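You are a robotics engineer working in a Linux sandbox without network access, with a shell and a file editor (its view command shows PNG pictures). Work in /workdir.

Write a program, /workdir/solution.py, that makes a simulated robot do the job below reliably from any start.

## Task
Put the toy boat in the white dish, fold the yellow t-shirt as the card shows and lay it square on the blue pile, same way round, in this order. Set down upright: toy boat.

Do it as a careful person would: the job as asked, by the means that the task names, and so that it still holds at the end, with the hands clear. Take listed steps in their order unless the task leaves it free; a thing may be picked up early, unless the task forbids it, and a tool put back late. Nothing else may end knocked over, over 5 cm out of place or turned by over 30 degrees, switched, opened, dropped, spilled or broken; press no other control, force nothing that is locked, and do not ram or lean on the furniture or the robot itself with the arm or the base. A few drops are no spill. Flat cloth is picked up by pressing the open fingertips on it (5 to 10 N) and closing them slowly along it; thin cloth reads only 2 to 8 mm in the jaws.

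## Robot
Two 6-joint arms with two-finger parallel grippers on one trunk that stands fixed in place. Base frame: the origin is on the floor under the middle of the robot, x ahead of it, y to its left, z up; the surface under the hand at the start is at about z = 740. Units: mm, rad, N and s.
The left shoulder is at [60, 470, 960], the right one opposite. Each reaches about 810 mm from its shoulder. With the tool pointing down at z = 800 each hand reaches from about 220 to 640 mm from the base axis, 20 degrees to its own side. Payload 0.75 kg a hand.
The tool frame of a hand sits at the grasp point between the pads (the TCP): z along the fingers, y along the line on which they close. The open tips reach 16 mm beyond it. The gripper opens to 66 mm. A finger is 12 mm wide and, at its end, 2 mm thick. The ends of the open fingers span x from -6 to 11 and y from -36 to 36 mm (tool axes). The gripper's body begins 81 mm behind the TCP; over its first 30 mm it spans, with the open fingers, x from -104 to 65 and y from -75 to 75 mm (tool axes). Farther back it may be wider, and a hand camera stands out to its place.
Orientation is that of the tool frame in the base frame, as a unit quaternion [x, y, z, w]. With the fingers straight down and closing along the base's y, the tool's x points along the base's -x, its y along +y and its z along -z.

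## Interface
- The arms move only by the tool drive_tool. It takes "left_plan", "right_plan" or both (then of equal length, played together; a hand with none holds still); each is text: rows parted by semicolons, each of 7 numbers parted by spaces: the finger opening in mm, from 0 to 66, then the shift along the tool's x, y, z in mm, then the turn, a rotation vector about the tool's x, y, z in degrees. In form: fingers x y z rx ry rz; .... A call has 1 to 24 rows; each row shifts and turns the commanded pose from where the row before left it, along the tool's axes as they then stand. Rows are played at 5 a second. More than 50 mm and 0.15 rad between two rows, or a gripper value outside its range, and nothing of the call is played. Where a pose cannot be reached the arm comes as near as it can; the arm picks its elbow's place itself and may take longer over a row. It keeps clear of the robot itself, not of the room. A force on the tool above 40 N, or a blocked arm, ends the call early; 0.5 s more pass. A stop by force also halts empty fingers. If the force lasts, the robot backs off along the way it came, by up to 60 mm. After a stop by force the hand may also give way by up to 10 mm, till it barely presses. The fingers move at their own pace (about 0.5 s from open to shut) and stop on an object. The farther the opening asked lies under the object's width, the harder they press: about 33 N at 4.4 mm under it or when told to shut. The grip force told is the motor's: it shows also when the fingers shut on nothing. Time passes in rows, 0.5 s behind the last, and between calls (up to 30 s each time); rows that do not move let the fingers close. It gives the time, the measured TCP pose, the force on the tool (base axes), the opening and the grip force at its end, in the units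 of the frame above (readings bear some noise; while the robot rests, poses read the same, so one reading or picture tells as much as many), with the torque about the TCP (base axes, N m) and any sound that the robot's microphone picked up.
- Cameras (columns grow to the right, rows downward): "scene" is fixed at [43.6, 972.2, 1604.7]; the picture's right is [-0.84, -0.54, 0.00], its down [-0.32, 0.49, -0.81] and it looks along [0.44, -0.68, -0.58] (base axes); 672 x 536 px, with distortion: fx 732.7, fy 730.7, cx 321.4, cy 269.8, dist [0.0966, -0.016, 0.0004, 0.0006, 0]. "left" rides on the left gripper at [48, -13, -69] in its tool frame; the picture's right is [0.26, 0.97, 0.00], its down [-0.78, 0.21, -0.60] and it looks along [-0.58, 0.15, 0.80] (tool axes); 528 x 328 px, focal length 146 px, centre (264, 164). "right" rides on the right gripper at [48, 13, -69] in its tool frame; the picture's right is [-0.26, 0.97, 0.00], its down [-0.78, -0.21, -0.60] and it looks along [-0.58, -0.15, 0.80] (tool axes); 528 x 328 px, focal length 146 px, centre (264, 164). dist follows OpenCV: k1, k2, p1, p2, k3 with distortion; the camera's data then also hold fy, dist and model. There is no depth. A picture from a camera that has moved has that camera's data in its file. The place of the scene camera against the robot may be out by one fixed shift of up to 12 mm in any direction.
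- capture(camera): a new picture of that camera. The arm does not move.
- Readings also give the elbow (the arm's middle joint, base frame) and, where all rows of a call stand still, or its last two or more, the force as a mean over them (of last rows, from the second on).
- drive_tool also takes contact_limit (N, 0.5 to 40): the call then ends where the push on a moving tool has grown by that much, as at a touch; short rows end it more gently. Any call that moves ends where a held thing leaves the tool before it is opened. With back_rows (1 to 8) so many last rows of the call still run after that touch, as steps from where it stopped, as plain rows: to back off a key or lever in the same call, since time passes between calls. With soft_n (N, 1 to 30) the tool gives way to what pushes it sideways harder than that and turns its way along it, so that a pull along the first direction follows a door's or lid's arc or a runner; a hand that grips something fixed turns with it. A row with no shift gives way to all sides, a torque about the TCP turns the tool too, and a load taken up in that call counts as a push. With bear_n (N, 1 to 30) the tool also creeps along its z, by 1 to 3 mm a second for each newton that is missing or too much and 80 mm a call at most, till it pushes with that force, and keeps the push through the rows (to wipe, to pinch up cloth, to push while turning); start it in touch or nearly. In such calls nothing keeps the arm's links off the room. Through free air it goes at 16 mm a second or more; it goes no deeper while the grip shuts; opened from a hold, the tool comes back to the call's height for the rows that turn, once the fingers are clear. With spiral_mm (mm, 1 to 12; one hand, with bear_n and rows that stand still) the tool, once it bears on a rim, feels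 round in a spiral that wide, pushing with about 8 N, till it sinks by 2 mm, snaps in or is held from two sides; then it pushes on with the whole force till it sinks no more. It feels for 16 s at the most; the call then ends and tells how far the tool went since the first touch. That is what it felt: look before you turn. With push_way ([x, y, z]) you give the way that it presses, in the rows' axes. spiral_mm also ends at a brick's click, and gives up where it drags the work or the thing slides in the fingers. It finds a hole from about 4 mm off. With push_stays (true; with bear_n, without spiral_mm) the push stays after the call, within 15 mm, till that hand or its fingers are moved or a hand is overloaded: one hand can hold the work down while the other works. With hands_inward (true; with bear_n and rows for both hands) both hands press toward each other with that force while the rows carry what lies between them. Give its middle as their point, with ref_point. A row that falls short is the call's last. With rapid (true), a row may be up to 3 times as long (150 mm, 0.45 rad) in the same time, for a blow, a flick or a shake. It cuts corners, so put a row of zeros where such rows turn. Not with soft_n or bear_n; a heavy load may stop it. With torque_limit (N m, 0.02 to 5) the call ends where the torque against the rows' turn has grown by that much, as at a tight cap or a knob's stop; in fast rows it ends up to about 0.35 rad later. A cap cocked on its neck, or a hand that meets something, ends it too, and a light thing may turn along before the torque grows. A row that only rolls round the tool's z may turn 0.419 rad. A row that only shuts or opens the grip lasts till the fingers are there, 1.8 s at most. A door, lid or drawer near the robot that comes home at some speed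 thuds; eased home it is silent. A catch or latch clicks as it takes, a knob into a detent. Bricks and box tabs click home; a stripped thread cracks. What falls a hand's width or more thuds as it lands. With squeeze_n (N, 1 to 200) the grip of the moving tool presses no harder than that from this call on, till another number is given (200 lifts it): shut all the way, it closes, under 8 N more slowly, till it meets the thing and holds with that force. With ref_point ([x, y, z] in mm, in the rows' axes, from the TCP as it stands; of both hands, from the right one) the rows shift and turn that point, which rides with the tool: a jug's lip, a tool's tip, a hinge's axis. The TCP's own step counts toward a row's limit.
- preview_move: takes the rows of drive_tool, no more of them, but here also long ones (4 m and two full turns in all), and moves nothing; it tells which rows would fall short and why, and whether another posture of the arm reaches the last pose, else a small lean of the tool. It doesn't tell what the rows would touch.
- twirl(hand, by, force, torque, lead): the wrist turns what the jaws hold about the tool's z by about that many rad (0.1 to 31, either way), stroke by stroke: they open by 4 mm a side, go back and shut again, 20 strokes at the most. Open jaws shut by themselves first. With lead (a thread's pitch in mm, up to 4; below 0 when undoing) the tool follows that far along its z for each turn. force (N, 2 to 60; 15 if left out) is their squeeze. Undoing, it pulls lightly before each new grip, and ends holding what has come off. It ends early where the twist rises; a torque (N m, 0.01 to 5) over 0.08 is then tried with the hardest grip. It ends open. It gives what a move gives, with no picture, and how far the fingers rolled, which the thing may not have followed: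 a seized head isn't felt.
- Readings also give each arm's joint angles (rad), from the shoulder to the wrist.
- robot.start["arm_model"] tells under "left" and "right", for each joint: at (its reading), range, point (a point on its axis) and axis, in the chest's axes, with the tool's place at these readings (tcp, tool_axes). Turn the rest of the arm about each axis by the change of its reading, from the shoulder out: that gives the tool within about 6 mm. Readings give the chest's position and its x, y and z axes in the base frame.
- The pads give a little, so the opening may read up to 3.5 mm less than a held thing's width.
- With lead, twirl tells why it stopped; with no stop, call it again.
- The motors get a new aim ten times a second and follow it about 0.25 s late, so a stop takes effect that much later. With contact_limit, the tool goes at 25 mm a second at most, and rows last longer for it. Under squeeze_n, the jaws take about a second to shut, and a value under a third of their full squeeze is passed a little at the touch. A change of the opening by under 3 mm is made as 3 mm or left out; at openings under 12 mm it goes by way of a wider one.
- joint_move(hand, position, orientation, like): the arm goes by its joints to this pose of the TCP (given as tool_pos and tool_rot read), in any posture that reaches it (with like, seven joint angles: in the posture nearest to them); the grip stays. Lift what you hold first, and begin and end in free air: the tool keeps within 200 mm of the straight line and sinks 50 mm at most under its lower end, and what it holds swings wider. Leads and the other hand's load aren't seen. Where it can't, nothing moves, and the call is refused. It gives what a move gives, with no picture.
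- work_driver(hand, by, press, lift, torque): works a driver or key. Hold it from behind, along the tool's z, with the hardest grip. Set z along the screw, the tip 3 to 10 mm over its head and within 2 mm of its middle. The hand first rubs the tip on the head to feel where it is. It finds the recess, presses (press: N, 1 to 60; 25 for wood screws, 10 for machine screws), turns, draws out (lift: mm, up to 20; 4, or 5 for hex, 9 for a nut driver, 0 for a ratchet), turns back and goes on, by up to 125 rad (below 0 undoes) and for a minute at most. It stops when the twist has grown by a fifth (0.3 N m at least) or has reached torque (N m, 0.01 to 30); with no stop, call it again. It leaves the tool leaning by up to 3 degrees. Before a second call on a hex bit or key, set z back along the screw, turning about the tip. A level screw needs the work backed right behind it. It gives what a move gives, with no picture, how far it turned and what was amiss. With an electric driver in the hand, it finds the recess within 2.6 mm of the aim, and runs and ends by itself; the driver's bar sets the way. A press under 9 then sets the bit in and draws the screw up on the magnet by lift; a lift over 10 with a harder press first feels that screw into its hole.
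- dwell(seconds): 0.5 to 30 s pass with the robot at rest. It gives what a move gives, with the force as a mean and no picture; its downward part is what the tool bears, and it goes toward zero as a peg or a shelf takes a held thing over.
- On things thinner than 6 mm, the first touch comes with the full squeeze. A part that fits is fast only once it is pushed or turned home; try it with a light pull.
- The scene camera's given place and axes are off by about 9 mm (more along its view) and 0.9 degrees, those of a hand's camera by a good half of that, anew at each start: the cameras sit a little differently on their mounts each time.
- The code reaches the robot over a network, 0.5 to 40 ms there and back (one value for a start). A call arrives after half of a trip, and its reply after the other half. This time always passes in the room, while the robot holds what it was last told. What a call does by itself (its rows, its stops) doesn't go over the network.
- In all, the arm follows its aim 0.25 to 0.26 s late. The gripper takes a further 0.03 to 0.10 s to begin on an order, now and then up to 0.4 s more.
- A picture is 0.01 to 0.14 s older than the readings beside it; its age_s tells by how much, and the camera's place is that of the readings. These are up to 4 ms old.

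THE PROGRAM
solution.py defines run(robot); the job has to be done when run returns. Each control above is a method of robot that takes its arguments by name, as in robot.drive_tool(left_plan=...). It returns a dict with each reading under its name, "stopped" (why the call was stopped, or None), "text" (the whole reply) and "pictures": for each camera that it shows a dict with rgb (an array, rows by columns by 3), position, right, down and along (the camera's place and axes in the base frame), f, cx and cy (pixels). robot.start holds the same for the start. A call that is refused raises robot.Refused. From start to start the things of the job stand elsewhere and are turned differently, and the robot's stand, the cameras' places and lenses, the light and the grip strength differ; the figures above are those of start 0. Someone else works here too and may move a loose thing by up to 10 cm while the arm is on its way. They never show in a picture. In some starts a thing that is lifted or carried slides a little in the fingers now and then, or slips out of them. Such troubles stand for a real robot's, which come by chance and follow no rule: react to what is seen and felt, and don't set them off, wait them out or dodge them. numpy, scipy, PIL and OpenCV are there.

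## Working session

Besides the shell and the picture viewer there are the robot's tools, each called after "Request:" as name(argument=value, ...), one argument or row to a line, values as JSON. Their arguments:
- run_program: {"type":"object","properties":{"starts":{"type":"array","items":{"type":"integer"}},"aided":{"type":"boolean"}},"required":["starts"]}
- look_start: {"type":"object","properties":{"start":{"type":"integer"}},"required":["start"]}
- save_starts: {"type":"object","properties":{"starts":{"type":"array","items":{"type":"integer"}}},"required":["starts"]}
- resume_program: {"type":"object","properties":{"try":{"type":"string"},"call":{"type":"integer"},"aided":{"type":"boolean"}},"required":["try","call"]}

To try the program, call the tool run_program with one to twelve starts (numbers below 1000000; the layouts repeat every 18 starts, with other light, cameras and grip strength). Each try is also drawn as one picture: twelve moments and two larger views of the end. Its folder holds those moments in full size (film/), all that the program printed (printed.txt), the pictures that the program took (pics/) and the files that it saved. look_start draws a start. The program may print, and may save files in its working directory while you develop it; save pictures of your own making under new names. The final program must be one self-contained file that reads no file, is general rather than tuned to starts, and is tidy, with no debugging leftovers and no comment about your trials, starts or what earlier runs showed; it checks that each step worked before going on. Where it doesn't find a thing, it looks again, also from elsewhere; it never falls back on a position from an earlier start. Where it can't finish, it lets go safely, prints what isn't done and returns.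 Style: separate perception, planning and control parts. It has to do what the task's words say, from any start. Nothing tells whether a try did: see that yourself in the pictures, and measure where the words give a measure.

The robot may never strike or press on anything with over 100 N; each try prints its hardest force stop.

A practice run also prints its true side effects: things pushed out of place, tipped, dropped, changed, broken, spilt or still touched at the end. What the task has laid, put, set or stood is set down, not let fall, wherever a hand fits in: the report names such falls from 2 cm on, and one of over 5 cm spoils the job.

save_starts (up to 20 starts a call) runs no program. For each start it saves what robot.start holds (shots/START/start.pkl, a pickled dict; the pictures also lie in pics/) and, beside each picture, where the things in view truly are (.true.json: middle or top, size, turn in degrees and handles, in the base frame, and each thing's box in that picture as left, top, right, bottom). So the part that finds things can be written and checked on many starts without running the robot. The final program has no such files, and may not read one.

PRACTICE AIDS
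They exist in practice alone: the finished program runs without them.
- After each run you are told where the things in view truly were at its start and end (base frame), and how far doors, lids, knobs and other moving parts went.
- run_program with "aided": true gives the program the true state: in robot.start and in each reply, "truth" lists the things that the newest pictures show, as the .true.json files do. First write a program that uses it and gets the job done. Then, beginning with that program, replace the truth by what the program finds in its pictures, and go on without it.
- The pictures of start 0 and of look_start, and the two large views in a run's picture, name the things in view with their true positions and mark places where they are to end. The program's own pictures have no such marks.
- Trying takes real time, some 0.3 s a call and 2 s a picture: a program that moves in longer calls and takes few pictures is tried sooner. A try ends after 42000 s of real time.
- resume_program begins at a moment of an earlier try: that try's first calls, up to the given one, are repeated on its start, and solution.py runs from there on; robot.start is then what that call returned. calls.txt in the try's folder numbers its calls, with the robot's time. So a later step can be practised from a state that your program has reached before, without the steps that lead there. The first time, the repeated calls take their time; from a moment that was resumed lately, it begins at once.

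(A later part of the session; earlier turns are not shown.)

View /workdir/runs/002_start0/film.png

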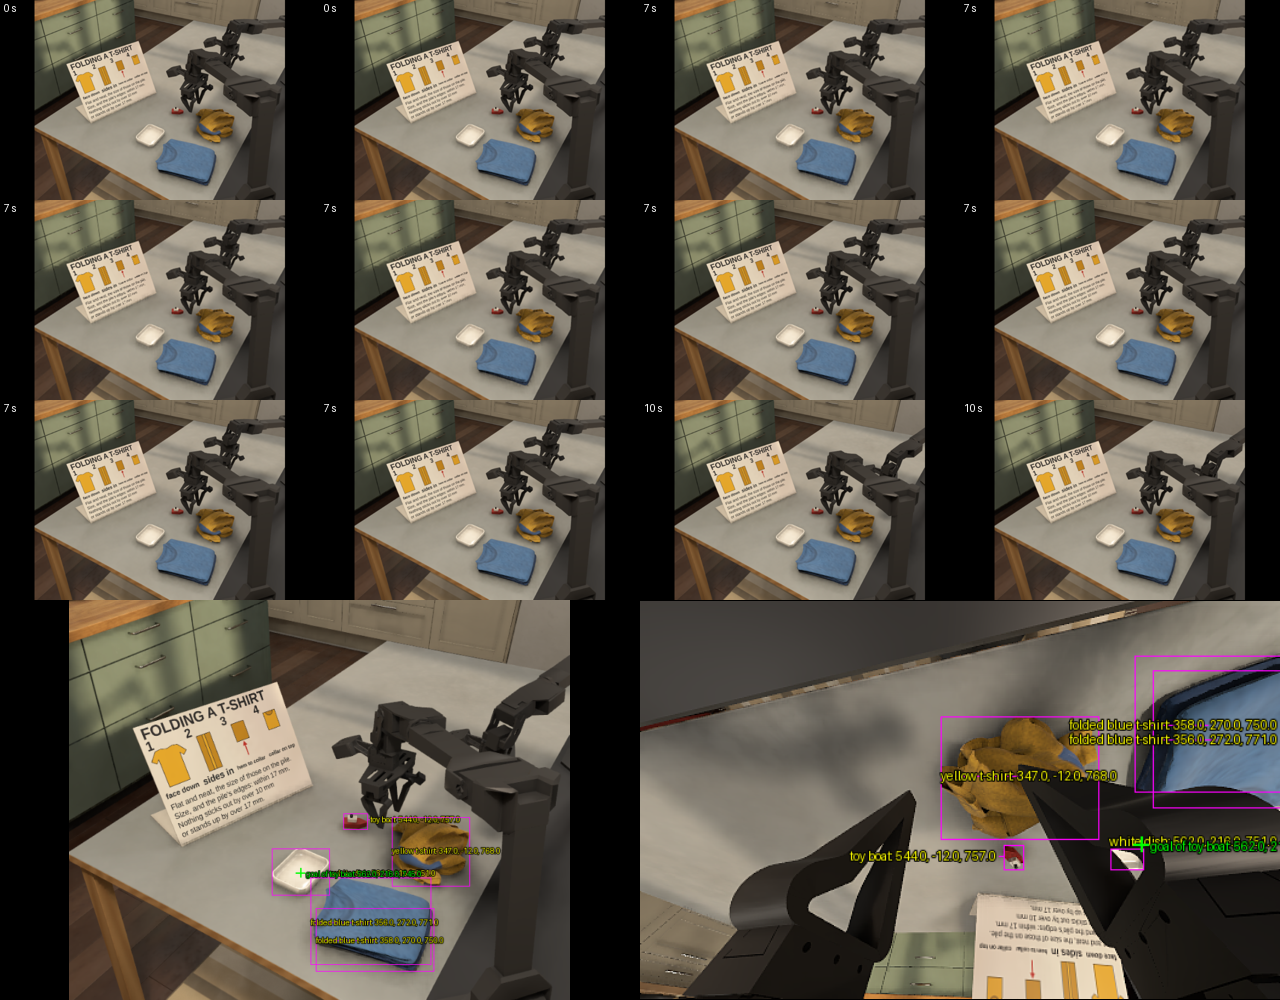

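```bash
mkdir -p /workdir/dev && cd /workdir/dev && cat > kin.py <<'EOF'
import numpy as np
from scipy.spatial.transform import Rotation as Rot
UP=np.hypot(300.,60.); OFF=np.arctan2(60.,300.); FORE=300.; HAND=199.7
SH={'left':np.array([60.,470,960]),'right':np.array([60.,-470,960])}
SG={'left':-1.,'right':1.}
LO=np.array([-3.054,-1.815,0.035,-3.054,-1.8326,-3.054]); HI=np.array([3.054,1.2217,3.106,3.054,2.199,3.054])
def Rx(a): c,s=np.cos(a),np.sin(a); return np.array([[1,0,0],[0,c,-s],[0,s,c]])
def Ry(a): c,s=np.cos(a),np.sin(a); return np.array([[c,0,s],[0,1,0],[-s,0,c]])
def Rz(a): c,s=np.cos(a),np.sin(a); return np.array([[c,-s,0],[s,c,0],[0,0,1]])
def rv(v): return Rot.from_rotvec(v).as_matrix()
def lg(R): return Rot.from_matrix(R).as_rotvec()
def q6(q7): return np.array([q7[0],q7[1],q7[3],q7[4],q7[5],q7[6]])
def chain(h,q):
    s=SG[h]
    R1=Rz(s*q[0]); R2=R1@Ry(q[1]); el=SH[h]+R2@np.array([60.,0,300])
    R3=R2@Ry(q[2]); wr=el+R3[:,2]*FORE
    R4=R3@Rz(s*q[3]); R5=R4@Ry(q[4]); R6=R5@Rz(s*q[5])
    p=wr+R6[:,2]*HAND
    axes=np.array([s*R1[:,2],R2[:,1],R3[:,1],s*R4[:,2],R5[:,1],s*R6[:,2]])
    pts=np.array([SH[h],SH[h],el,wr,wr,wr])
    return p,R6,axes,pts
def fk(h,q): return chain(h,q)[:2]
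def jac(h,q):
    p,R,a,pts=chain(h,q)
    return np.vstack([np.cross(a,p-pts).T,a.T])
def ik(h,p,R,near=None):
    s=SG[h]; w=p-R[:,2]*HAND-SH[h]
    r=np.hypot(w[0],w[1]); d=np.hypot(r,w[2])
    if d>UP+FORE-1e-3: return None
    q1=np.arctan2(w[1],w[0])
    a=np.arccos((UP**2+d*d-FORE**2)/(2*UP*d)); e=np.pi-np.arccos((UP**2+FORE**2-d*d)/(2*UP*FORE))
    q2=np.arctan2(r,w[2])-a-OFF; q3=e+OFF
    M=(Rz(q1)@Ry(q2+q3)).T@R
    q5=np.arccos(np.clip(M[2,2],-1,1)); q4=np.arctan2(M[1,2],M[0,2]); q6_=np.arctan2(M[2,1],-M[2,0])
    wrap=lambda x:(x+np.pi)%(2*np.pi)-np.pi
    A=np.array([s*q1,q2,q3,s*q4,q5,s*q6_]); B=np.array([s*q1,q2,q3,wrap(s*q4+np.pi),-q5,wrap(s*q6_+np.pi)])
    if near is not None and np.abs(B-near).sum()<np.abs(A-near).sum(): return B
    return A
def tool(yaw=0,tilt=0,az=0):
    """fingers down, yaw about the vertical (deg), then leaned by tilt toward azimuth az"""
    R=Rz(np.radians(yaw))@np.diag([-1.,1,-1])
    ax=np.array([np.sin(np.radians(az)),-np.cos(np.radians(az)),0])
    return rv(ax*np.radians(tilt))@R
if __name__=='__main__':
    import pickle
    for i in range(4):
        s=pickle.load(open(f'/workdir/shots/{i}/start.pkl','rb'))
        for h in SH:
            q=q6(s['arm_model'][h]['at']); p,R=fk(h,q)
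            print(p-s[h+'_tool_pos'],np.degrees(lg(R.T@Rot.from_quat(s[h+'_tool_rot']).as_matrix())).round(2),np.abs(ik(h,p,R)-q).max())
            P=s['pictures'][h]; Rc=np.array([P['right'],P['down'],P['along']]).T
            print('   cam',(R.T@(P['position']-p)).round(1),(R.T@Rc).T.round(3).tolist(),P['f'])
    print(tool(0,30,0)[:,2])
EOF
python3 kin.py
cat > bot.py <<'EOF'
import numpy as np, pickle, time
from kin import *
H=('left','right')
class Bot:
    def __init__(s,robot,cmd=None):
        s.r=robot; s.log=[]; s.p={};s.R={};s.q={};s.open={};s.F={};s.T={}; s.n=0
        s.take(robot.start)
        s.cp={h:s.p[h].copy() for h in H}; s.cR={h:s.R[h].copy() for h in H}; s.g={h:66. if s.open[h]>60 else 0. for h in H}
        s.t0=time.time()
    def take(s,r):
        s.last=r
        if 'truth' in r: s.truth=r['truth']
        if 'left_tool_pos' not in r: return
        s.t=r['time_s']
        for h in H:
            s.p[h]=np.array(r[h+'_tool_pos']); s.R[h]=Rot.from_quat(r[h+'_tool_rot']).as_matrix()
            s.q[h]=q6(r[h+'_joint angles']); s.open[h]=r[h+'_opening']; s.F[h]=np.array(r[h+'_wrist_force']); s.T[h]=np.array(r[h+'_wrist_torque'])
    def call(s,name,**kw):
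        r=getattr(s.r,name)(**kw); s.take(r); s.n+=1
        pics={c:{k:v for k,v in P.items() if k!='rgb'} for c,P in r.get('pictures',{}).items()}
        s.log.append(dict(n=s.n,name=name,kw=kw,r={k:v for k,v in r.items() if k not in('pictures','text')},pics=pics,cp={h:s.cp[h].copy() for h in H},cR={h:s.cR[h].copy() for h in H},q=dict(s.q),p=dict(s.p),R=dict(s.R)))
        if r.get('stopped'): print('STOPPED',s.n,r['stopped'])
        return r
    def save(s): pickle.dump(s.log,open('log.pkl','wb'))
    def play(s,paths,**kw):
        """paths: hand -> list of (g,p,R), one per row"""
        n=max(len(v) for v in paths.values())
        for i in range(0,n,24):
            a={}
            for h,v in paths.items():
                rows=[]
                for k in range(i,min(n,i+24)):
                    g,p,R=v[min(k,len(v)-1)]
                    d=(s.cR[h].T@(p-s.cp[h])).round(2); w=np.degrees(lg(s.cR[h].T@R)).round(3)
                    s.cp[h]=s.cp[h]+s.cR[h]@d; s.cR[h]=s.cR[h]@rv(np.radians(w)); s.g[h]=g
                    rows.append('%.1f %.2f %.2f %.2f %.3f %.3f %.3f'%(g,*d,*w))
                a[h+'_plan']=';'.join(rows)
            r=s.call('drive_tool',**a,**kw)
            if r['stopped']: break
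        return r
    def seg(s,a,b,n):
        w=lg(a[2].T@b[2])
        return [(a[0]+(b[0]-a[0])*k/n,a[1]+(b[1]-a[1])*k/n,a[2]@rv(w*k/n)) for k in range(1,n+1)]
    def path(s,legs,step=45):
        """legs: list of dicts hand->(p,R,g) (None keeps), optional 'n' rows or 'step'"""
        hs=[h for h in H if any(h in L for L in legs)]
        cur={h:(s.g[h],s.cp[h],s.cR[h]) for h in hs}; out={h:[] for h in hs}
        for L in legs:
            nx={}
            for h in hs:
                t=tuple(L.get(h,()))+(None,)*3
                nx[h]=(cur[h][0] if t[2] is None else t[2],cur[h][1] if t[0] is None else np.array(t[0],float),cur[h][2] if t[1] is None else t[1])
            st=L.get('step',step); rs=0.14 if st<=50 else 0.42
            n=max([L.get('n',1)]+[int(np.ceil(max(np.linalg.norm(nx[h][1]-cur[h][1])/st,np.linalg.norm(lg(cur[h][2].T@nx[h][2]))/rs))) for h in hs])
            for h in hs: out[h]+=s.seg(cur[h],nx[h],n)
            cur=nx
        return out
    def go(s,*legs,step=45,**kw): return s.play(s.path(legs,step),**kw)
    def cap(s,*cams):
        return [s.call('capture',camera=c)['pictures'][c] for c in cams]
    def say(s,tag=''):
        print(f'[{s.n}] t={s.t} real={time.time()-s.t0:.0f}',tag,*[f"| {h[0]} p={s.p[h].round(0)} e={(s.p[h]-s.cp[h]).round(0)} F={s.F[h]} o={s.open[h]}" for h in H],flush=True)
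    def shirt(s):
        for t in getattr(s,'truth',[]):
            if t['name']=='yellow t-shirt': return t
EOF
cat > /workdir/solution.py <<'EOF'
import sys; sys.path.insert(0,'/workdir/dev')
from bot import *
def run(robot):
    b=Bot(robot); rng=np.random.default_rng(1)
    for k in range(26):
        L={}
        for h in H:
            sy=1 if h=='left' else -1
            while True:
                p=np.array([rng.uniform(260,560),sy*rng.uniform(130,330),rng.uniform(880,1080)])
                R=tool(-sy*rng.uniform(-20,90),rng.uniform(0,45),-sy*rng.uniform(-30,100))
                q=ik(h,p,R)
                if q is not None and (q>LO+.2).all() and (q<HI-.2).all() and q[4]>0.35 and q[2]>.6: break
            L[h]=(p,R,66 if k%2 else 0)
        b.go(L,{'left':(),'right':(),'n':2}); b.say()
        b.cap('left','right')
        if k%5==0: b.cap('scene')
        b.save()
EOF
```

```text
[ 0.18786183 -0.14166755  0.16101057] [-0.06 -0.03  0.03] 2.220446049250313e-16
   cam [ 48.3 -13.2 -69.1] [[0.256, 0.967, -0.001], [-0.776, 0.205, -0.597], [-0.577, 0.153, 0.802]] 146.4
[ 0.15924833  0.43770035 -0.29329124] [ 0.05 -0.06  0.05] 1.2212453270876722e-15
   cam [ 47.8  12.  -70.1] [[-0.257, 0.966, -0.0], [-0.776, -0.207, -0.597], [-0.576, -0.153, 0.803]] 146.4
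[ 0.09988747 -0.20075173 -0.19726541] [-0.05 -0.05 -0.01] 2.220446049250313e-16
   cam [ 48.3 -13.3 -69.2] [[0.256, 0.967, -0.0], [-0.776, 0.205, -0.597], [-0.577, 0.153, 0.802]] 146.4
[-0.02678297  0.37677064 -0.00208635] [ 0.1  -0.08  0.02] 8.881784197001252e-16
   cam [ 47.9  11.9 -70.1] [[-0.258, 0.966, -0.001], [-0.775, -0.207, -0.596], [-0.576, -0.153, 0.803]] 146.4
[ 0.06795123 -0.18977115 -0.22257158] [-0.05 -0.01  0.03] 3.3306690738754696e-16
   cam [ 48.5 -13.3 -69.4] [[0.257, 0.966, 0.0], [-0.775, 0.206, -0.598], [-0.577, 0.154, 0.802]] 146.4
[0.30243013 0.40715945 0.00879011] [ 0.08 -0.02  0.06] 2.220446049250313e-16
   cam [ 47.6  12.3 -69.9] [[-0.256, 0.966, -0.0], [-0.775, -0.206, -0.597], [-0.577, -0.153, 0.802]] 146.4
[ 0.19952472 -0.23536965  0.02285404] [ 0.02 -0.01  0.03] 6.661338147750939e-16
   cam [ 48.5 -13.2 -69.2] [[0.257, 0.966, 0.0], [-0.775, 0.206, -0.598], [-0.578, 0.153, 0.802]] 146.4
[ 0.37161868  0.35741687 -0.4063477 ] [-0.03  0.02 -0.02] 4.440892098500626e-16
   cam [ 48.1  12.4 -70.2] [[-0.256, 0.967, -0.0], [-0.775, -0.206, -0.597], [-0.577, -0.153, 0.802]] 146.4
[ 0.5        0.        -0.8660254]
```

Request:
run_program(
  starts=[0,1,2,3],
  aided=true,
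)

```text
start 0: the program ran to its end; ended at 67 s after 84 calls; force stops 0; side effects: none; picture: runs/003_start0/film.png
truly, at the start (base frame, mm): toy boat middle [544.0, -12.0, 757.0], turned -153.0 degrees; white dish top [562.0, 216.0, 745.0], turned -91.0 degrees; yellow t-shirt middle [347.0, -12.0, 768.0], its own corners (two of the hem, then the upper outer ends) [[291.0, 22.0, 742.0], [296.0, -70.0, 742.0], [319.0, -104.0, 741.0], [326.0, 79.0, 741.0]], the middle of its top edge [439.0, -57.0, 742.0], 21% lying open; folded blue t-shirt middle [356.0, 272.0, 771.0], turned -77.0 degrees; folded blue t-shirt middle [358.0, 270.0, 750.0], turned -80.0 degrees; white dish middle [562.0, 216.0, 751.0], turned -91.0 degrees
truly, at the end (base frame, mm): toy boat middle [544.0, -12.0, 757.0], turned -153.0 degrees; white dish top [562.0, 216.0, 745.0], turned -91.0 degrees; yellow t-shirt middle [347.0, -12.0, 768.0], its own corners (two of the hem, then the upper outer ends) [[291.0, 22.0, 742.0], [296.0, -70.0, 742.0], [319.0, -104.0, 741.0], [326.0, 79.0, 741.0]], the middle of its top edge [439.0, -57.0, 742.0], 21% lying open; folded blue t-shirt middle [356.0, 272.0, 771.0], turned -77.0 degrees; folded blue t-shirt middle [358.0, 270.0, 750.0], turned -80.0 degrees; white dish middle [562.0, 216.0, 751.0], turned -91.0 degrees
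.] e=[ 3. -2.  4.] F=[2.4 2.  2.5] o=65.9
[33] t=29.1 real=67  | l p=[ 436.  296. 1021.] e=[ 0. -2. -4.] F=[ 9.1 -4.9  2.3] o=0.0 | r p=[ 296. -172.  936.] e=[ 3. -1. -1.] F=[ 6.5  7.1 -1.7] o=0.0
[37] t=31.4 real=74  | l p=[ 550.  284. 1039.] e=[-1. -1.  1.] F=[-13.5   2.1  -4.6] o=65.9 | r p=[ 465. -227.  893.] e=[-2.  3. -2.] F=[-8.9 -5.2 -0.3] o=65.9
[40] t=33.6 real=79  | l p=[416. 290. 935.] e=[ 4.  3. -4.] F=[ 7.2 -4.3 -1.2] o=0.0 | r p=[ 547. -206.  939.] e=[-3.  4. -0.] F=[-15.7  -7.7  -2.3] o=0.0
[43] t=36.3 real=85  | l p=[318. 210. 930.] e=[2. 1. 3.] F=[ 2.5 -0.7  2.7] o=65.7 | r p=[ 447. -266.  981.] e=[-1.  2. -4.] F=[12.4  4.8  0.7] o=65.7
[46] t=38.9 real=91  | l p=[ 320.  327. 1033.] e=[ 0. -1.  1.] F=[ 3.9 -2.2  1.3] o=0.0 | r p=[ 377. -230.  889.] e=[3. 1. 5.] F=[ 2.2 -0.3  4.6] o=0.0
[49] t=41.8 real=97  | l p=[484. 221. 924.] e=[-1.  2.  2.] F=[-10.3   6.   -1. ] o=65.9 | r p=[ 554. -182. 1048.] e=[-6.  1. -2.] F=[-11.9  -4.7  -4.5] o=65.9
[53] t=44.2 real=104  | l p=[369. 284. 886.] e=[0. 2. 0.] F=[ 8.2 -3.2 -1. ] o=0.0 | r p=[ 296. -178.  994.] e=[-2. -4.  2.] F=[5.6 6.1 0.1] o=0.0
[56] t=46.5 real=109  | l p=[ 515.  276. 1000.] e=[-3. -1. -1.] F=[-8.3  4.  -1.3] o=65.9 | r p=[ 282. -322.  988.] e=[-1.  1.  0.] F=[5.5 4.6 1.8] o=65.9
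[59] t=49.0 real=114  | l p=[ 271.  173. 1012.] e=[ 1.  5. -3.] F=[-0.6  0.2 -5.3] o=0.0 | r p=[ 306. -236.  911.] e=[-1. -4.  2.] F=[-4.4 -6.2 -1.1] o=0.0
[62] t=51.2 real=119  | l p=[275. 165. 923.] e=[1. 0. 5.] F=[-0.5 -0.1  3.7] o=65.9 | r p=[ 539. -288. 1012.] e=[-7.  1. -2.] F=[-8.4 -6.  -2.2] o=65.7
[65] t=53.4 real=125  | l p=[297. 203. 902.] e=[1. 1. 3.] F=[-1.5  3.8  1.1] o=0.0 | r p=[ 348. -152. 1023.] e=[ 2. -2. -5.] F=[ 2.3  3.4 -2.6] o=0.0
[69] t=55.3 real=130  | l p=[389. 268. 913.] e=[-0.  1.  2.] F=[-7.3  4.7 -1.1] o=65.7 | r p=[ 325. -211.  971.] e=[ 0.  2. -2.] F=[4.4 7.9 0.3] o=65.9
[72] t=58.2 real=136  | l p=[509. 146. 899.] e=[1. 4. 0.] F=[-6.9  6.8  1.2] o=0.0 | r p=[ 301. -208.  948.] e=[ 1. -1.  0.] F=[5.8 6.8 0.4] o=0.0
[75] t=61.6 real=143  | l p=[537. 252. 904.] e=[-1. -3.  0.] F=[-8.9  6.   0.3] o=65.5 | r p=[ 447. -251.  889.] e=[-3.  2.  2.] F=[-8.8 -1.   1. ] o=65.5
[78] t=63.6 real=149  | l p=[461. 267. 906.] e=[ 0. -2. -7.] F=[ 5.8 -3.1 -2.1] o=0.0 | r p=[ 451. -320.  941.] e=[-3. -1. -9.] F=[ 0.4 -0.9 -5.5] o=0.0
[81] t=66.7 real=156  | l p=[348. 241. 991.] e=[ 5.  1. -0.] F=[ 5.8 -5.1  0.4] o=65.5 | r p=[ 550. -225. 1046.] e=[-0. -3. -1.] F=[-14.4  -5.7  -5.2] o=65.7

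start 1: the program ran to its end; ended at 67 s after 84 calls; force stops 0; side effects: none; picture: runs/003_start1/film.png
truly, at the start (base frame, mm): toy boat middle [510.0, -177.0, 757.0], turned 29.0 degrees; white dish top [571.0, 226.0, 745.0], turned -113.0 degrees; yellow t-shirt middle [418.0, -13.0, 768.0], its own corners (two of the hem, then the upper outer ends) [[352.0, -5.0, 742.0], [395.0, -87.0, 742.0], [429.0, -109.0, 741.0], [361.0, 61.0, 741.0]], the middle of its top edge [519.0, -17.0, 742.0], 20% lying open; folded blue t-shirt middle [344.0, 288.0, 771.0], turned -94.0 degrees; folded blue t-shirt middle [342.0, 276.0, 750.0], turned -96.0 degrees; white dish middle [571.0, 226.0, 751.0], turned -113.0 degrees
truly, at the end (base frame, mm): toy boat middle [510.0, -177.0, 757.0], turned 29.0 degrees; white dish top [571.0, 226.0, 745.0], turned -113.0 degrees; yellow t-shirt middle [418.0, -13.0, 768.0], its own corners (two of the hem, then the upper outer ends) [[352.0, -5.0, 742.0], [395.0, -87.0, 742.0], [429.0, -109.0, 741.0], [361.0, 61.0, 741.0]], the middle of its top edge [519.0, -17.0, 742.0], 20% lying open; folded blue t-shirt middle [344.0, 288.0, 771.0], turned -94.0 degrees; folded blue t-shirt middle [342.0, 276.0, 750.0], turned -96.0 degrees; white dish middle [571.0, 226.0, 751.0], turned -113.0 degrees
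  3.] F=[-0.4  1.5  2.4] o=65.9
[33] t=29.2 real=70  | l p=[ 434.  295. 1019.] e=[-2. -3. -6.] F=[ 8.9 -5.1  1.7] o=0.0 | r p=[ 294. -174.  935.] e=[ 1. -3. -2.] F=[ 5.   6.2 -2.1] o=0.0
[37] t=31.5 real=76  | l p=[ 548.  284. 1037.] e=[-3. -1. -2.] F=[-15.1   2.3  -3.3] o=65.9 | r p=[ 461. -230.  892.] e=[-6.  0. -4.] F=[-8.7 -5.3 -0.8] o=65.9
[40] t=33.8 real=81  | l p=[413. 286. 936.] e=[ 1. -1. -3.] F=[ 8.9 -5.4  0. ] o=0.0 | r p=[ 546. -209.  936.] e=[-4.  2. -3.] F=[-14.3  -7.6  -2.1] o=0.0
[43] t=36.4 real=87  | l p=[320. 208. 930.] e=[ 3. -0.  3.] F=[0.1 0.1 1.5] o=65.6 | r p=[ 447. -267.  976.] e=[-1.  2. -8.] F=[11.   4.8  0.4] o=65.9
[46] t=39.1 real=93  | l p=[ 319.  324. 1031.] e=[-1. -4. -1.] F=[ 5.6 -4.2  3.7] o=0.0 | r p=[ 376. -230.  888.] e=[2. 1. 4.] F=[1.3 0.1 3.4] o=0.0
[49] t=41.9 real=100  | l p=[485. 223. 921.] e=[ 0.  4. -0.] F=[-10.1   7.3  -1.7] o=65.6 | r p=[ 557. -185. 1047.] e=[-3. -3. -3.] F=[-11.7  -5.2  -4.2] o=65.9
[53] t=44.4 real=106  | l p=[369. 281. 882.] e=[ 1. -1. -3.] F=[ 8.2 -3.3 -2.3] o=0.0 | r p=[ 300. -175.  993.] e=[ 2. -1.  0.] F=[6.6 5.2 1.2] o=0.0
[56] t=46.7 real=111  | l p=[513. 276. 998.] e=[-5. -1. -2.] F=[-8.7  5.3 -1.3] o=65.8 | r p=[ 283. -320.  988.] e=[ 0.  2. -0.] F=[ 3.9  3.3 -0.6] o=65.9
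[59] t=49.1 real=117  | l p=[ 270.  168. 1007.] e=[-1.  1. -8.] F=[-1.4  1.6 -4.3] o=0.0 | r p=[ 305. -234.  910.] e=[-1. -2.  1.] F=[-3.7 -7.6 -1.6] o=0.0
[62] t=51.5 real=123  | l p=[272. 162. 923.] e=[-1. -3.  5.] F=[-0.9 -1.5  3.2] o=65.8 | r p=[ 542. -283. 1013.] e=[-5.  6. -2.] F=[-8.5 -6.1 -2.7] o=65.9
[65] t=53.8 real=128  | l p=[297. 202. 903.] e=[1. 0. 5.] F=[-0.2  1.1  1.6] o=0.0 | r p=[ 347. -153. 1021.] e=[ 0. -3. -7.] F=[-0.3 -1.9 -6.1] o=0.0
[69] t=55.7 real=134  | l p=[388. 266. 913.] e=[-1. -1.  1.] F=[-7.6  4.1 -0.8] o=65.9 | r p=[ 327. -212.  971.] e=[ 2.  1. -2.] F=[5.1 8.2 0.4] o=65.8
[72] t=58.5 real=140  | l p=[506. 147. 900.] e=[-1.  4.  1.] F=[-7.4  7.1  0.9] o=0.0 | r p=[ 301. -208.  947.] e=[ 1. -0. -1.] F=[5.2 6.9 0.6] o=0.0
[75] t=62.0 real=148  | l p=[536. 253. 901.] e=[-3. -1. -2.] F=[-7.4  4.9 -0.6] o=65.8 | r p=[ 446. -252.  884.] e=[-3.  2. -2.] F=[-8.3 -1.9  1.6] o=65.9
[78] t=64.0 real=153  | l p=[462. 265. 906.] e=[ 1. -3. -6.] F=[11.3 -6.  -1.8] o=0.0 | r p=[ 450. -321.  939.] e=[ -3.  -1. -11.] F=[ 0.2 -0.5 -4.9] o=0.0
[81] t=67.1 real=161  | l p=[345. 241. 989.] e=[ 2.  1. -2.] F=[ 7.  -4.4  0.9] o=65.9 | r p=[ 551. -224. 1045.] e=[ 1. -2. -2.] F=[-12.8  -6.9  -5. ] o=65.8

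start 2: the program ran to its end; ended at 65 s after 84 calls; force stops 0; side effects: none; picture: runs/003_start2/film.png
truly, at the start (base frame, mm): toy boat middle [470.0, -258.0, 757.0], turned 90.0 degrees; white dish top [627.0, 130.0, 745.0], turned -109.0 degrees; yellow t-shirt middle [367.0, -85.0, 768.0], its own corners (two of the hem, then the upper outer ends) [[309.0, -55.0, 742.0], [319.0, -146.0, 742.0], [343.0, -179.0, 741.0], [341.0, 5.0, 741.0]], the middle of its top edge [461.0, -126.0, 742.0], 20% lying open; folded blue t-shirt middle [360.0, 198.0, 771.0], turned -80.0 degrees; folded blue t-shirt middle [362.0, 196.0, 750.0], turned -82.0 degrees; white dish middle [627.0, 130.0, 751.0], turned -109.0 degrees
truly, at the end (base frame, mm): toy boat middle [470.0, -258.0, 757.0], turned 90.0 degrees; white dish top [627.0, 130.0, 745.0], turned -109.0 degrees; yellow t-shirt middle [367.0, -85.0, 768.0], its own corners (two of the hem, then the upper outer ends) [[309.0, -55.0, 742.0], [319.0, -146.0, 742.0], [343.0, -179.0, 741.0], [341.0, 5.0, 741.0]], the middle of its top edge [461.0, -126.0, 742.0], 20% lying open; folded blue t-shirt middle [360.0, 198.0, 771.0], turned -80.0 degrees; folded blue t-shirt middle [362.0, 196.0, 750.0], turned -82.0 degrees; white dish middle [627.0, 130.0, 751.0], turned -109.0 degrees; folding card middle [814.0, -28.0, 872.0], turned -86.0 degrees
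.  2.] F=[2.6 1.6 3.8] o=65.7
[33] t=28.6 real=67  | l p=[ 436.  298. 1021.] e=[-0. -0. -5.] F=[ 8.6 -4.3  3. ] o=0.0 | r p=[ 293. -172.  934.] e=[-0. -1. -3.] F=[ 6.6  7.  -1. ] o=0.0
[37] t=30.8 real=74  | l p=[ 550.  284. 1038.] e=[-2. -0. -0.] F=[-16.2   3.5  -5.7] o=66.0 | r p=[ 460. -227.  892.] e=[-7.  3. -3.] F=[-10.1  -5.7  -0.8] o=66.0
[40] t=33.0 real=79  | l p=[414. 286. 936.] e=[ 2. -1. -3.] F=[ 6.  -3.7 -0.9] o=0.0 | r p=[ 548. -207.  937.] e=[-1.  3. -2.] F=[-17.   -7.6  -2.8] o=0.0
[43] t=35.6 real=85  | l p=[320. 209. 930.] e=[4. 1. 4.] F=[ 3.  -2.   2.9] o=66.0 | r p=[ 448. -266.  979.] e=[ 1.  3. -6.] F=[11.2  3.5  1.5] o=66.0
[46] t=38.2 real=91  | l p=[ 321.  325. 1031.] e=[ 0. -2. -1.] F=[ 4.4 -2.5  2.7] o=0.0 | r p=[ 378. -229.  887.] e=[4. 2. 4.] F=[1.8 0.4 4.4] o=0.0
[49] t=41.0 real=97  | l p=[484. 221. 923.] e=[-0.  2.  1.] F=[-12.2   7.3  -2.3] o=66.0 | r p=[ 556. -182. 1048.] e=[-4.  1. -2.] F=[-13.6  -5.2  -4.2] o=65.7
[53] t=43.4 real=104  | l p=[369. 282. 884.] e=[ 1.  0. -1.] F=[ 8.7 -3.4 -2.3] o=0.0 | r p=[ 298. -175.  991.] e=[ 0. -0. -2.] F=[6.2 5.8 0.1] o=0.0
[56] t=45.6 real=109  | l p=[514. 275. 996.] e=[-4. -1. -4.] F=[-10.3   5.1  -2.1] o=66.0 | r p=[ 284. -321.  990.] e=[1. 2. 3.] F=[4.8 5.1 2.2] o=66.0
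[59] t=48.0 real=115  | l p=[ 272.  167. 1007.] e=[ 2.  0. -8.] F=[-1.  2. -5.] o=0.0 | r p=[ 306. -236.  908.] e=[-1. -4. -0.] F=[-5.4 -6.8 -0.7] o=0.0
[62] t=50.1 real=120  | l p=[272. 163. 924.] e=[-2. -2.  6.] F=[ 0.3 -2.6  3.9] o=66.0 | r p=[ 543. -288. 1015.] e=[-3.  2.  0.] F=[-10.   -6.5  -3.3] o=66.0
[65] t=52.3 real=125  | l p=[297. 204. 900.] e=[1. 2. 1.] F=[-4.7  8.5 -1.3] o=0.0 | r p=[ 347. -150. 1023.] e=[ 1. -0. -5.] F=[ 1.5  2.8 -2.7] o=0.0
[69] t=54.2 real=130  | l p=[387. 266. 914.] e=[-2. -1.  2.] F=[-7.9  4.7 -1.7] o=66.0 | r p=[ 326. -209.  970.] e=[ 1.  4. -2.] F=[6.3 8.7 0.2] o=66.0
[72] t=57.0 real=137  | l p=[505. 147. 899.] e=[-2.  5.  1.] F=[-7.3  7.6  0.8] o=0.0 | r p=[ 302. -207.  947.] e=[ 2.  1. -1.] F=[6.6 7.7 0.4] o=0.0
[75] t=60.4 real=145  | l p=[535. 253. 903.] e=[-3. -2. -0.] F=[-10.3   6.6  -1.2] o=66.0 | r p=[ 447. -251.  887.] e=[-3.  2.  1.] F=[-9.8 -1.5  1.8] o=66.0
[78] t=62.4 real=149  | l p=[463. 265. 906.] e=[ 2. -4. -7.] F=[11.  -6.1 -1.1] o=0.0 | r p=[ 454. -323.  940.] e=[ -0.  -4. -10.] F=[ 0.5 -2.3 -5.7] o=0.0
[81] t=65.3 real=155  | l p=[346. 241. 989.] e=[ 3.  1. -2.] F=[ 7.  -6.   0.8] o=66.0 | r p=[ 550. -224. 1045.] e=[ 1. -2. -2.] F=[-15.   -8.2  -7.5] o=66.0

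start 3: the program ran to its end; ended at 65 s after 84 calls; force stops 0; side effects: none; picture: runs/003_start3/film.png
truly, at the start (base frame, mm): toy boat middle [537.0, -186.0, 757.0], turned 161.0 degrees; white dish top [529.0, 100.0, 745.0], turned -86.0 degrees; yellow t-shirt middle [341.0, -30.0, 768.0], its own corners (two of the hem, then the upper outer ends) [[278.0, -13.0, 742.0], [308.0, -100.0, 742.0], [338.0, -127.0, 741.0], [296.0, 52.0, 741.0]], the middle of its top edge [441.0, -49.0, 742.0], 20% lying open; folded blue t-shirt middle [320.0, 261.0, 771.0], turned -92.0 degrees; folded blue t-shirt middle [318.0, 251.0, 750.0], turned -94.0 degrees; white dish middle [529.0, 100.0, 751.0], turned -86.0 degrees; folding card middle [754.0, -13.0, 872.0], turned -83.0 degrees
truly, at the end (base frame, mm): toy boat middle [537.0, -186.0, 757.0], turned 161.0 degrees; white dish top [529.0, 100.0, 745.0], turned -86.0 degrees; yellow t-shirt middle [341.0, -30.0, 768.0], its own corners (two of the hem, then the upper outer ends) [[278.0, -13.0, 742.0], [308.0, -100.0, 742.0], [338.0, -127.0, 741.0], [296.0, 52.0, 741.0]], the middle of its top edge [441.0, -49.0, 742.0], 20% lying open; folded blue t-shirt middle [320.0, 261.0, 771.0], turned -92.0 degrees; folded blue t-shirt middle [318.0, 251.0, 750.0], turned -94.0 degrees; white dish middle [529.0, 100.0, 751.0], turned -86.0 degrees; folding card middle [754.0, -13.0, 872.0], turned -83.0 degrees
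.  5.] F=[ 1.7 -1.   4.2] o=66.0
[33] t=28.3 real=69  | l p=[ 436.  296. 1024.] e=[-0. -2. -2.] F=[ 8.2 -6.2  2.2] o=0.0 | r p=[ 297. -171.  935.] e=[ 4.  0. -2.] F=[ 6.   6.8 -0.3] o=0.0
[37] t=30.5 real=75  | l p=[ 551.  284. 1037.] e=[-0. -1. -1.] F=[-15.6   2.   -4.1] o=65.6 | r p=[ 466. -229.  898.] e=[-1.  1.  2.] F=[-9.4 -5.6 -0.5] o=66.0
[40] t=32.7 real=80  | l p=[414. 287. 938.] e=[ 2.  0. -2.] F=[ 8.4 -4.9  0. ] o=0.0 | r p=[ 548. -207.  939.] e=[-1.  3.  0.] F=[-15.4  -6.8  -3.3] o=0.0
[43] t=35.3 real=85  | l p=[319. 208. 930.] e=[2. 0. 4.] F=[0.5 1.7 1.7] o=65.6 | r p=[ 448. -267.  979.] e=[ 0.  2. -5.] F=[11.1  3.9  1.1] o=66.0
[46] t=37.8 real=90  | l p=[ 320.  326. 1030.] e=[-1. -2. -2.] F=[ 4.4 -3.6  0.3] o=0.0 | r p=[ 378. -230.  888.] e=[4. 1. 5.] F=[2.8 0.6 4.5] o=0.0
[49] t=40.6 real=96  | l p=[484. 222. 922.] e=[-1.  3.  1.] F=[-10.    6.5   0. ] o=65.6 | r p=[ 555. -181. 1048.] e=[-4.  1. -1.] F=[-12.9  -4.9  -4.8] o=65.6
[53] t=43.0 real=103  | l p=[370. 282. 884.] e=[ 1. -0. -1.] F=[ 7.9 -4.1 -1.4] o=0.0 | r p=[ 302. -176.  990.] e=[ 4. -2. -3.] F=[6.4 3.8 0.5] o=0.0
[56] t=45.2 real=108  | l p=[ 515.  277. 1001.] e=[-3.  1.  1.] F=[-8.6  5.  -2.8] o=65.6 | r p=[ 285. -322.  988.] e=[ 2.  1. -0.] F=[4.4 4.8 1.8] o=65.6
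[59] t=47.5 real=114  | l p=[ 271.  168. 1011.] e=[ 0.  1. -4.] F=[-1.8  1.9 -5. ] o=0.0 | r p=[ 308. -235.  909.] e=[ 2. -3.  0.] F=[-3.8 -7.3 -1. ] o=0.0
[62] t=49.7 real=120  | l p=[273. 163. 924.] e=[-1. -2.  6.] F=[-0.1 -0.9  4.3] o=65.6 | r p=[ 540. -290. 1014.] e=[-6. -1. -0.] F=[-10.4  -5.   -2.7] o=65.6
[65] t=51.9 real=126  | l p=[297. 204. 902.] e=[2. 2. 3.] F=[-1.   2.9  1.5] o=0.0 | r p=[ 346. -150. 1020.] e=[ 0. -0. -8.] F=[ 0.3 -0.6 -5. ] o=0.0
[69] t=53.8 real=131  | l p=[386. 269. 912.] e=[-2.  2.  1.] F=[-7.4  3.8 -1.1] o=65.6 | r p=[ 325. -212.  970.] e=[-0.  1. -2.] F=[ 2.9  5.1 -1.2] o=66.0
[72] t=56.5 real=136  | l p=[509. 146. 900.] e=[1. 3. 1.] F=[-5.9  5.1  0.9] o=0.0 | r p=[ 303. -210.  946.] e=[ 3. -2. -2.] F=[ 5.   5.5 -0.1] o=0.0
[75] t=59.9 real=144  | l p=[535. 254. 905.] e=[-3. -0.  1.] F=[-9.5  5.4  0.2] o=65.6 | r p=[ 448. -250.  889.] e=[-2.  3.  2.] F=[-9.2 -1.   1.9] o=66.0
[78] t=61.9 real=149  | l p=[462. 268. 908.] e=[ 1. -1. -4.] F=[10.6 -5.5 -1.4] o=0.0 | r p=[ 452. -322.  943.] e=[-1. -3. -7.] F=[ 0.9  0.2 -4.3] o=0.0
[81] t=64.8 real=156  | l p=[346. 241. 991.] e=[ 3.  1. -0.] F=[ 6.9 -5.2  1.2] o=66.0 | r p=[ 551. -227. 1047.] e=[ 1. -5. -1.] F=[-14.2  -7.4  -6.3] o=65.6
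```

```bash
cd /workdir; ls -la --time-style=full-iso runs; for d in runs/*start[0-3]; do tail -n 2 $d/printed.txt | cut -c1-200; done
```

```text
total 28
drwxr-xr-x 7 agent agent 4096 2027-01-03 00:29:36.022023505 +0000 .
drwxr-xr-x 7 agent agent 4096 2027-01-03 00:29:02.806024996 +0000 ..
drwxr-xr-x 4 agent agent 4096 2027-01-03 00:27:25.214029379 +0000 002_start0
drwxr-xr-x 4 agent agent 4096 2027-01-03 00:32:25.526015892 +0000 003_start0
drwxr-xr-x 4 agent agent 4096 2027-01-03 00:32:28.790015746 +0000 003_start1
drwxr-xr-x 4 agent agent 4096 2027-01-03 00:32:24.422015942 +0000 003_start2
drwxr-xr-x 4 agent agent 4096 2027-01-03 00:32:25.102015911 +0000 003_start3
## capture {'camera': 'right'} 0.54
{'stopped': None, 'taken': '', 'truth': [{'name': 'toy boat', 'centre': [544.0, -12.0, 757.0], 'size': [60.0, 28.0, 35.0], 'yaw': -153.0, 'tilt': 0, 'foot_top_z': [740.0, 775.0]}, {'name': 'white dish
[78] t=63.6 real=149  | l p=[461. 267. 906.] e=[ 0. -2. -7.] F=[ 5.8 -3.1 -2.1] o=0.0 | r p=[ 451. -320.  941.] e=[-3. -1. -9.] F=[ 0.4 -0.9 -5.5] o=0.0
[81] t=66.7 real=156  | l p=[348. 241. 991.] e=[ 5.  1. -0.] F=[ 5.8 -5.1  0.4] o=65.5 | r p=[ 550. -225. 1046.] e=[-0. -3. -1.] F=[-14.4  -5.7  -5.2] o=65.7
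[78] t=64.0 real=153  | l p=[462. 265. 906.] e=[ 1. -3. -6.] F=[11.3 -6.  -1.8] o=0.0 | r p=[ 450. -321.  939.] e=[ -3.  -1. -11.] F=[ 0.2 -0.5 -4.9] o=0.0
[81] t=67.1 real=161  | l p=[345. 241. 989.] e=[ 2.  1. -2.] F=[ 7.  -4.4  0.9] o=65.9 | r p=[ 551. -224. 1045.] e=[ 1. -2. -2.] F=[-12.8  -6.9  -5. ] o=65.8
[78] t=62.4 real=149  | l p=[463. 265. 906.] e=[ 2. -4. -7.] F=[11.  -6.1 -1.1] o=0.0 | r p=[ 454. -323.  940.] e=[ -0.  -4. -10.] F=[ 0.5 -2.3 -5.7] o=0.0
[81] t=65.3 real=155  | l p=[346. 241. 989.] e=[ 3.  1. -2.] F=[ 7.  -6.   0.8] o=66.0 | r p=[ 550. -224. 1045.] e=[ 1. -2. -2.] F=[-15.   -8.2  -7.5] o=66.0
[78] t=61.9 real=149  | l p=[462. 268. 908.] e=[ 1. -1. -4.] F=[10.6 -5.5 -1.4] o=0.0 | r p=[ 452. -322.  943.] e=[-1. -3. -7.] F=[ 0.9  0.2 -4.3] o=0.0
[81] t=64.8 real=156  | l p=[346. 241. 991.] e=[ 3.  1. -0.] F=[ 6.9 -5.2  1.2] o=66.0 | r p=[ 551. -227. 1047.] e=[ 1. -5. -1.] F=[-14.2  -7.4  -6.3] o=65.6
```

```bash
cd /workdir/dev; cat > mont.py <<'EOF'
import sys,glob,cv2,numpy as np,os
def mont(files,out,cols=4,w=None,labels=None):
    ims=[cv2.imread(f) if isinstance(f,str) else f for f in files]
    w=w or max(i.shape[1] for i in ims)
    ims=[cv2.resize(i,(w,int(i.shape[0]*w/i.shape[1])),interpolation=cv2.INTER_AREA if w<i.shape[1] else cv2.INTER_CUBIC) for i in ims]
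    rows=[]
    for r in range(0,len(ims),cols):
        row=ims[r:r+cols]; h=max(i.shape[0] for i in row); W=np.zeros((h,w*cols,3),np.uint8)
        for k,i in enumerate(row):
            W[:i.shape[0],k*w:(k+1)*w]=i
            f=files[r+k]; t=labels[r+k] if labels else (os.path.basename(f)[:-4] if isinstance(f,str) else '')
            cv2.putText(W,t,(k*w+3,14),0,.5,(0,0,0),3); cv2.putText(W,t,(k*w+3,14),0,.5,(0,255,0),1)
        rows.append(W)
    cv2.imwrite(out,np.vstack(rows))
if __name__=='__main__':
    cols,w=int(sys.argv[1]),int(sys.argv[2])
    mont(sys.argv[3:],'/tmp/m.png',cols,w or None)
EOF
python3 mont.py 3 0 $(ls ../runs/003_start1/pics/*left.png | head -6) $(ls ../runs/003_start1/pics/*right.png | head -6)
cat > fric.py <<'EOF'
import pickle,numpy as np
from kin import *
np.set_printoptions(precision=4,suppress=True,linewidth=200)
for st in (0,1):
  L=[l for l in pickle.load(open(f'../runs/003_start{st}/log.pkl','rb')) if l['name']=='drive_tool']
  for h in SH:
    E=[];Tq=[]
    for l in L:
        q=ik(h,l['p'][h],l['R'][h]); qc=ik(h,l['cp'][h],l['cR'][h])
        W=np.r_[l['r'][h+'_mean force'] if h+'_mean force' in l['r'] else l['r'][h+'_wrist_force'],np.array(l['r'][h+'_wrist_torque'])*1000]
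        E.append(qc-q); Tq.append(jac(h,q).T@W/1000)
    E=np.array(E);Tq=np.array(Tq)
    print(st,h,'abs err',np.median(np.abs(E),0),'mean',E.mean(0),'max',np.abs(E).max(0))
    for j in range(6):
        a=np.polyfit(E[:,j],Tq[:,j],1); print('  j',j,a,np.std(Tq[:,j]-np.polyval(a,E[:,j])).round(3),np.sort(E[:,j]*1000).round(0).astype(int))
EOF
python3 fric.py
```

```text
0 left abs err [0.0043 0.0061 0.0052 0.0034 0.0065 0.0048] mean [ 0.0022 -0.0024  0.0018 -0.0024 -0.0051  0.0018] max [0.0169 0.0223 0.0196 0.0133 0.0168 0.0261]
  j 0 [-25.3421   0.015 ] 0.499 [-11  -5  -5  -5  -4  -2  -2  -1  -1  -1   0   0   2   3   3   3   3   5   6   6   7   7   9  10  12  17]
  j 1 [-11.7868   0.3981] 0.734 [-22 -17 -16 -14 -13 -12  -9  -8  -4  -3  -2  -2  -1   0   0   2   2   2   3   4   5   7   8   9  10  11]
  j 2 [-94.0245   0.8258] 2.377 [-10 -10  -9  -9  -9  -6  -5  -4  -1  -1   0   2   3   3   3   4   4   4   5   6   7  10  12  13  18  20]
  j 3 [7.6607 0.0069] 0.215 [-13  -9  -8  -7  -6  -6  -6  -3  -3  -3  -3  -3  -3  -3  -2  -2  -2  -1  -1   0   2   2   3   4   6   9]
  j 4 [-77.6072   0.0645] 1.588 [-17 -16 -15 -13 -12 -11 -10  -9  -7  -7  -7  -7  -7  -6  -5  -4  -4  -2   0   1   1   3   3   5   6   6]
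  j 5 [-9.9695  0.0145] 0.087 [-15 -11  -9  -9  -6  -5  -4  -3  -3  -2  -1  -1  -1   1   1   3   4   4   5   6   9  13  15  15  17  26]
0 right abs err [0.0051 0.0087 0.008  0.0115 0.0064 0.0089] mean [ 0.0035  0.0028 -0.008  -0.0098  0.003   0.0072] max [0.0126 0.0198 0.0325 0.0223 0.0118 0.0246]
  j 0 [-28.0599   0.1476] 0.496 [-7 -5 -4 -3 -3 -2 -1 -1 -1  2  2  3  4  5  5  6  6  7  7  7  8  9 10 11 11 13]
  j 1 [-33.2194   0.6336] 0.804 [-17 -14 -13 -12 -10  -5  -4  -4  -1   0   1   1   3   3   5   6   7   7  10  11  11  15  17  19  19  20]
  j 2 [-119.4801   -0.4844] 2.346 [-32 -31 -17 -16 -16 -14 -14 -14 -14 -12 -11 -10  -8  -8  -3  -3  -3  -2  -1  -1   2   3   3   4   4   6]
  j 3 [-10.9984  -0.1167] 0.244 [-22 -20 -19 -18 -18 -17 -16 -15 -13 -12 -12 -12 -12 -11  -9  -9  -7  -6  -6  -6  -3  -3  -3   3   6   7]
  j 4 [-10.3217   0.2637] 1.69 [-10 -10  -9  -6  -5  -5  -1   0   2   3   3   4   5   6   6   6   6   7   7   8   8   9  10  11  11  12]
  j 5 [-5.0956  0.0467] 0.073 [-11  -8  -7  -3   0   0   0   1   4   4   6   7   8   9   9   9  10  11  14  15  17  17  17  17  18  25]
1 left abs err [0.0038 0.0083 0.0073 0.0065 0.0031 0.005 ] mean [ 0.0006 -0.0006 -0.0024 -0.0058 -0.0005  0.0032] max [0.0133 0.0219 0.0192 0.0156 0.0181 0.0226]
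  j 0 [-32.7015  -0.0107] 0.519 [-13 -12  -8  -6  -5  -4  -3  -2  -1  -1  -1  -1  -1   0   1   3   3   4   4   4   5   7   8   9  12  13]
  j 1 [-21.8139   0.3356] 0.74 [-22 -15 -12 -12 -12  -9  -8  -8  -5  -3  -2  -2   1   2   2   4   5   5   6   6   9  10  10  12  12  14]
  j 2 [-117.1084    0.3207] 2.31 [-19 -18 -16 -16 -13  -9  -9  -8  -7  -7  -6  -5  -3  -3  -1  -1   2   3   4   5   6   8   9  12  13  14]
  j 3 [ 7.1767 -0.0019] 0.206 [-16 -15 -15 -14 -13 -13 -10 -10  -8  -8  -7  -7  -7  -6  -6  -5  -4  -4  -3  -2  -2   1   3   3   5  12]
  j 4 [-58.2076   0.4459] 1.652 [-18 -11 -11  -9  -4  -4  -4  -3  -3  -1  -1   0   0   1   1   1   2   2   2   3   3   5   5   5  12  15]
  j 5 [-6.8338  0.0024] 0.072 [-18 -11  -7  -5  -5  -4  -4  -3  -2   0   1   1   2   3   3   4   5   8   8  10  11  14  15  16  18  23]
1 right abs err [0.0049 0.0056 0.0116 0.0149 0.0053 0.0093] mean [ 0.0042  0.0001 -0.0096 -0.0134  0.0039  0.0077] max [0.0162 0.0196 0.027  0.0243 0.0182 0.0249]
  j 0 [-1.7232  0.0484] 0.507 [-11  -2  -2  -1  -1  -1   1   2   3   3   3   4   5   5   5   5   6   6   7   8   8   9   9  10  12  16]
  j 1 [-51.4952   0.3861] 0.892 [-20 -17 -13 -13  -9  -4  -4  -3  -3  -3  -2  -1  -1   0   2   5   5   5   6   6   9  10  10  12  13  14]
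  j 2 [-150.2508   -0.9506] 2.144 [-27 -22 -20 -19 -18 -17 -16 -15 -13 -13 -13 -13 -12 -11  -8  -7  -6  -6  -5  -2   1   1   2   2   2   6]
  j 3 [-17.3985  -0.2515] 0.214 [-24 -22 -21 -20 -20 -19 -19 -19 -17 -17 -17 -16 -15 -15 -13 -13 -12  -9  -9  -8  -8  -7  -7  -5  -2   7]
  j 4 [-63.3439   0.5418] 1.551 [-9 -6 -5 -2 -2  0  0  1  1  2  2  3  3  3  5  5  6  6  7  7  8 10 11 12 14 18]
  j 5 [-4.2008  0.0348] 0.075 [-12  -5  -5  -4  -3  -2   0   1   4   4   6   8   9   9  10  10  12  13  14  15  15  15  19  20  24  25]
```

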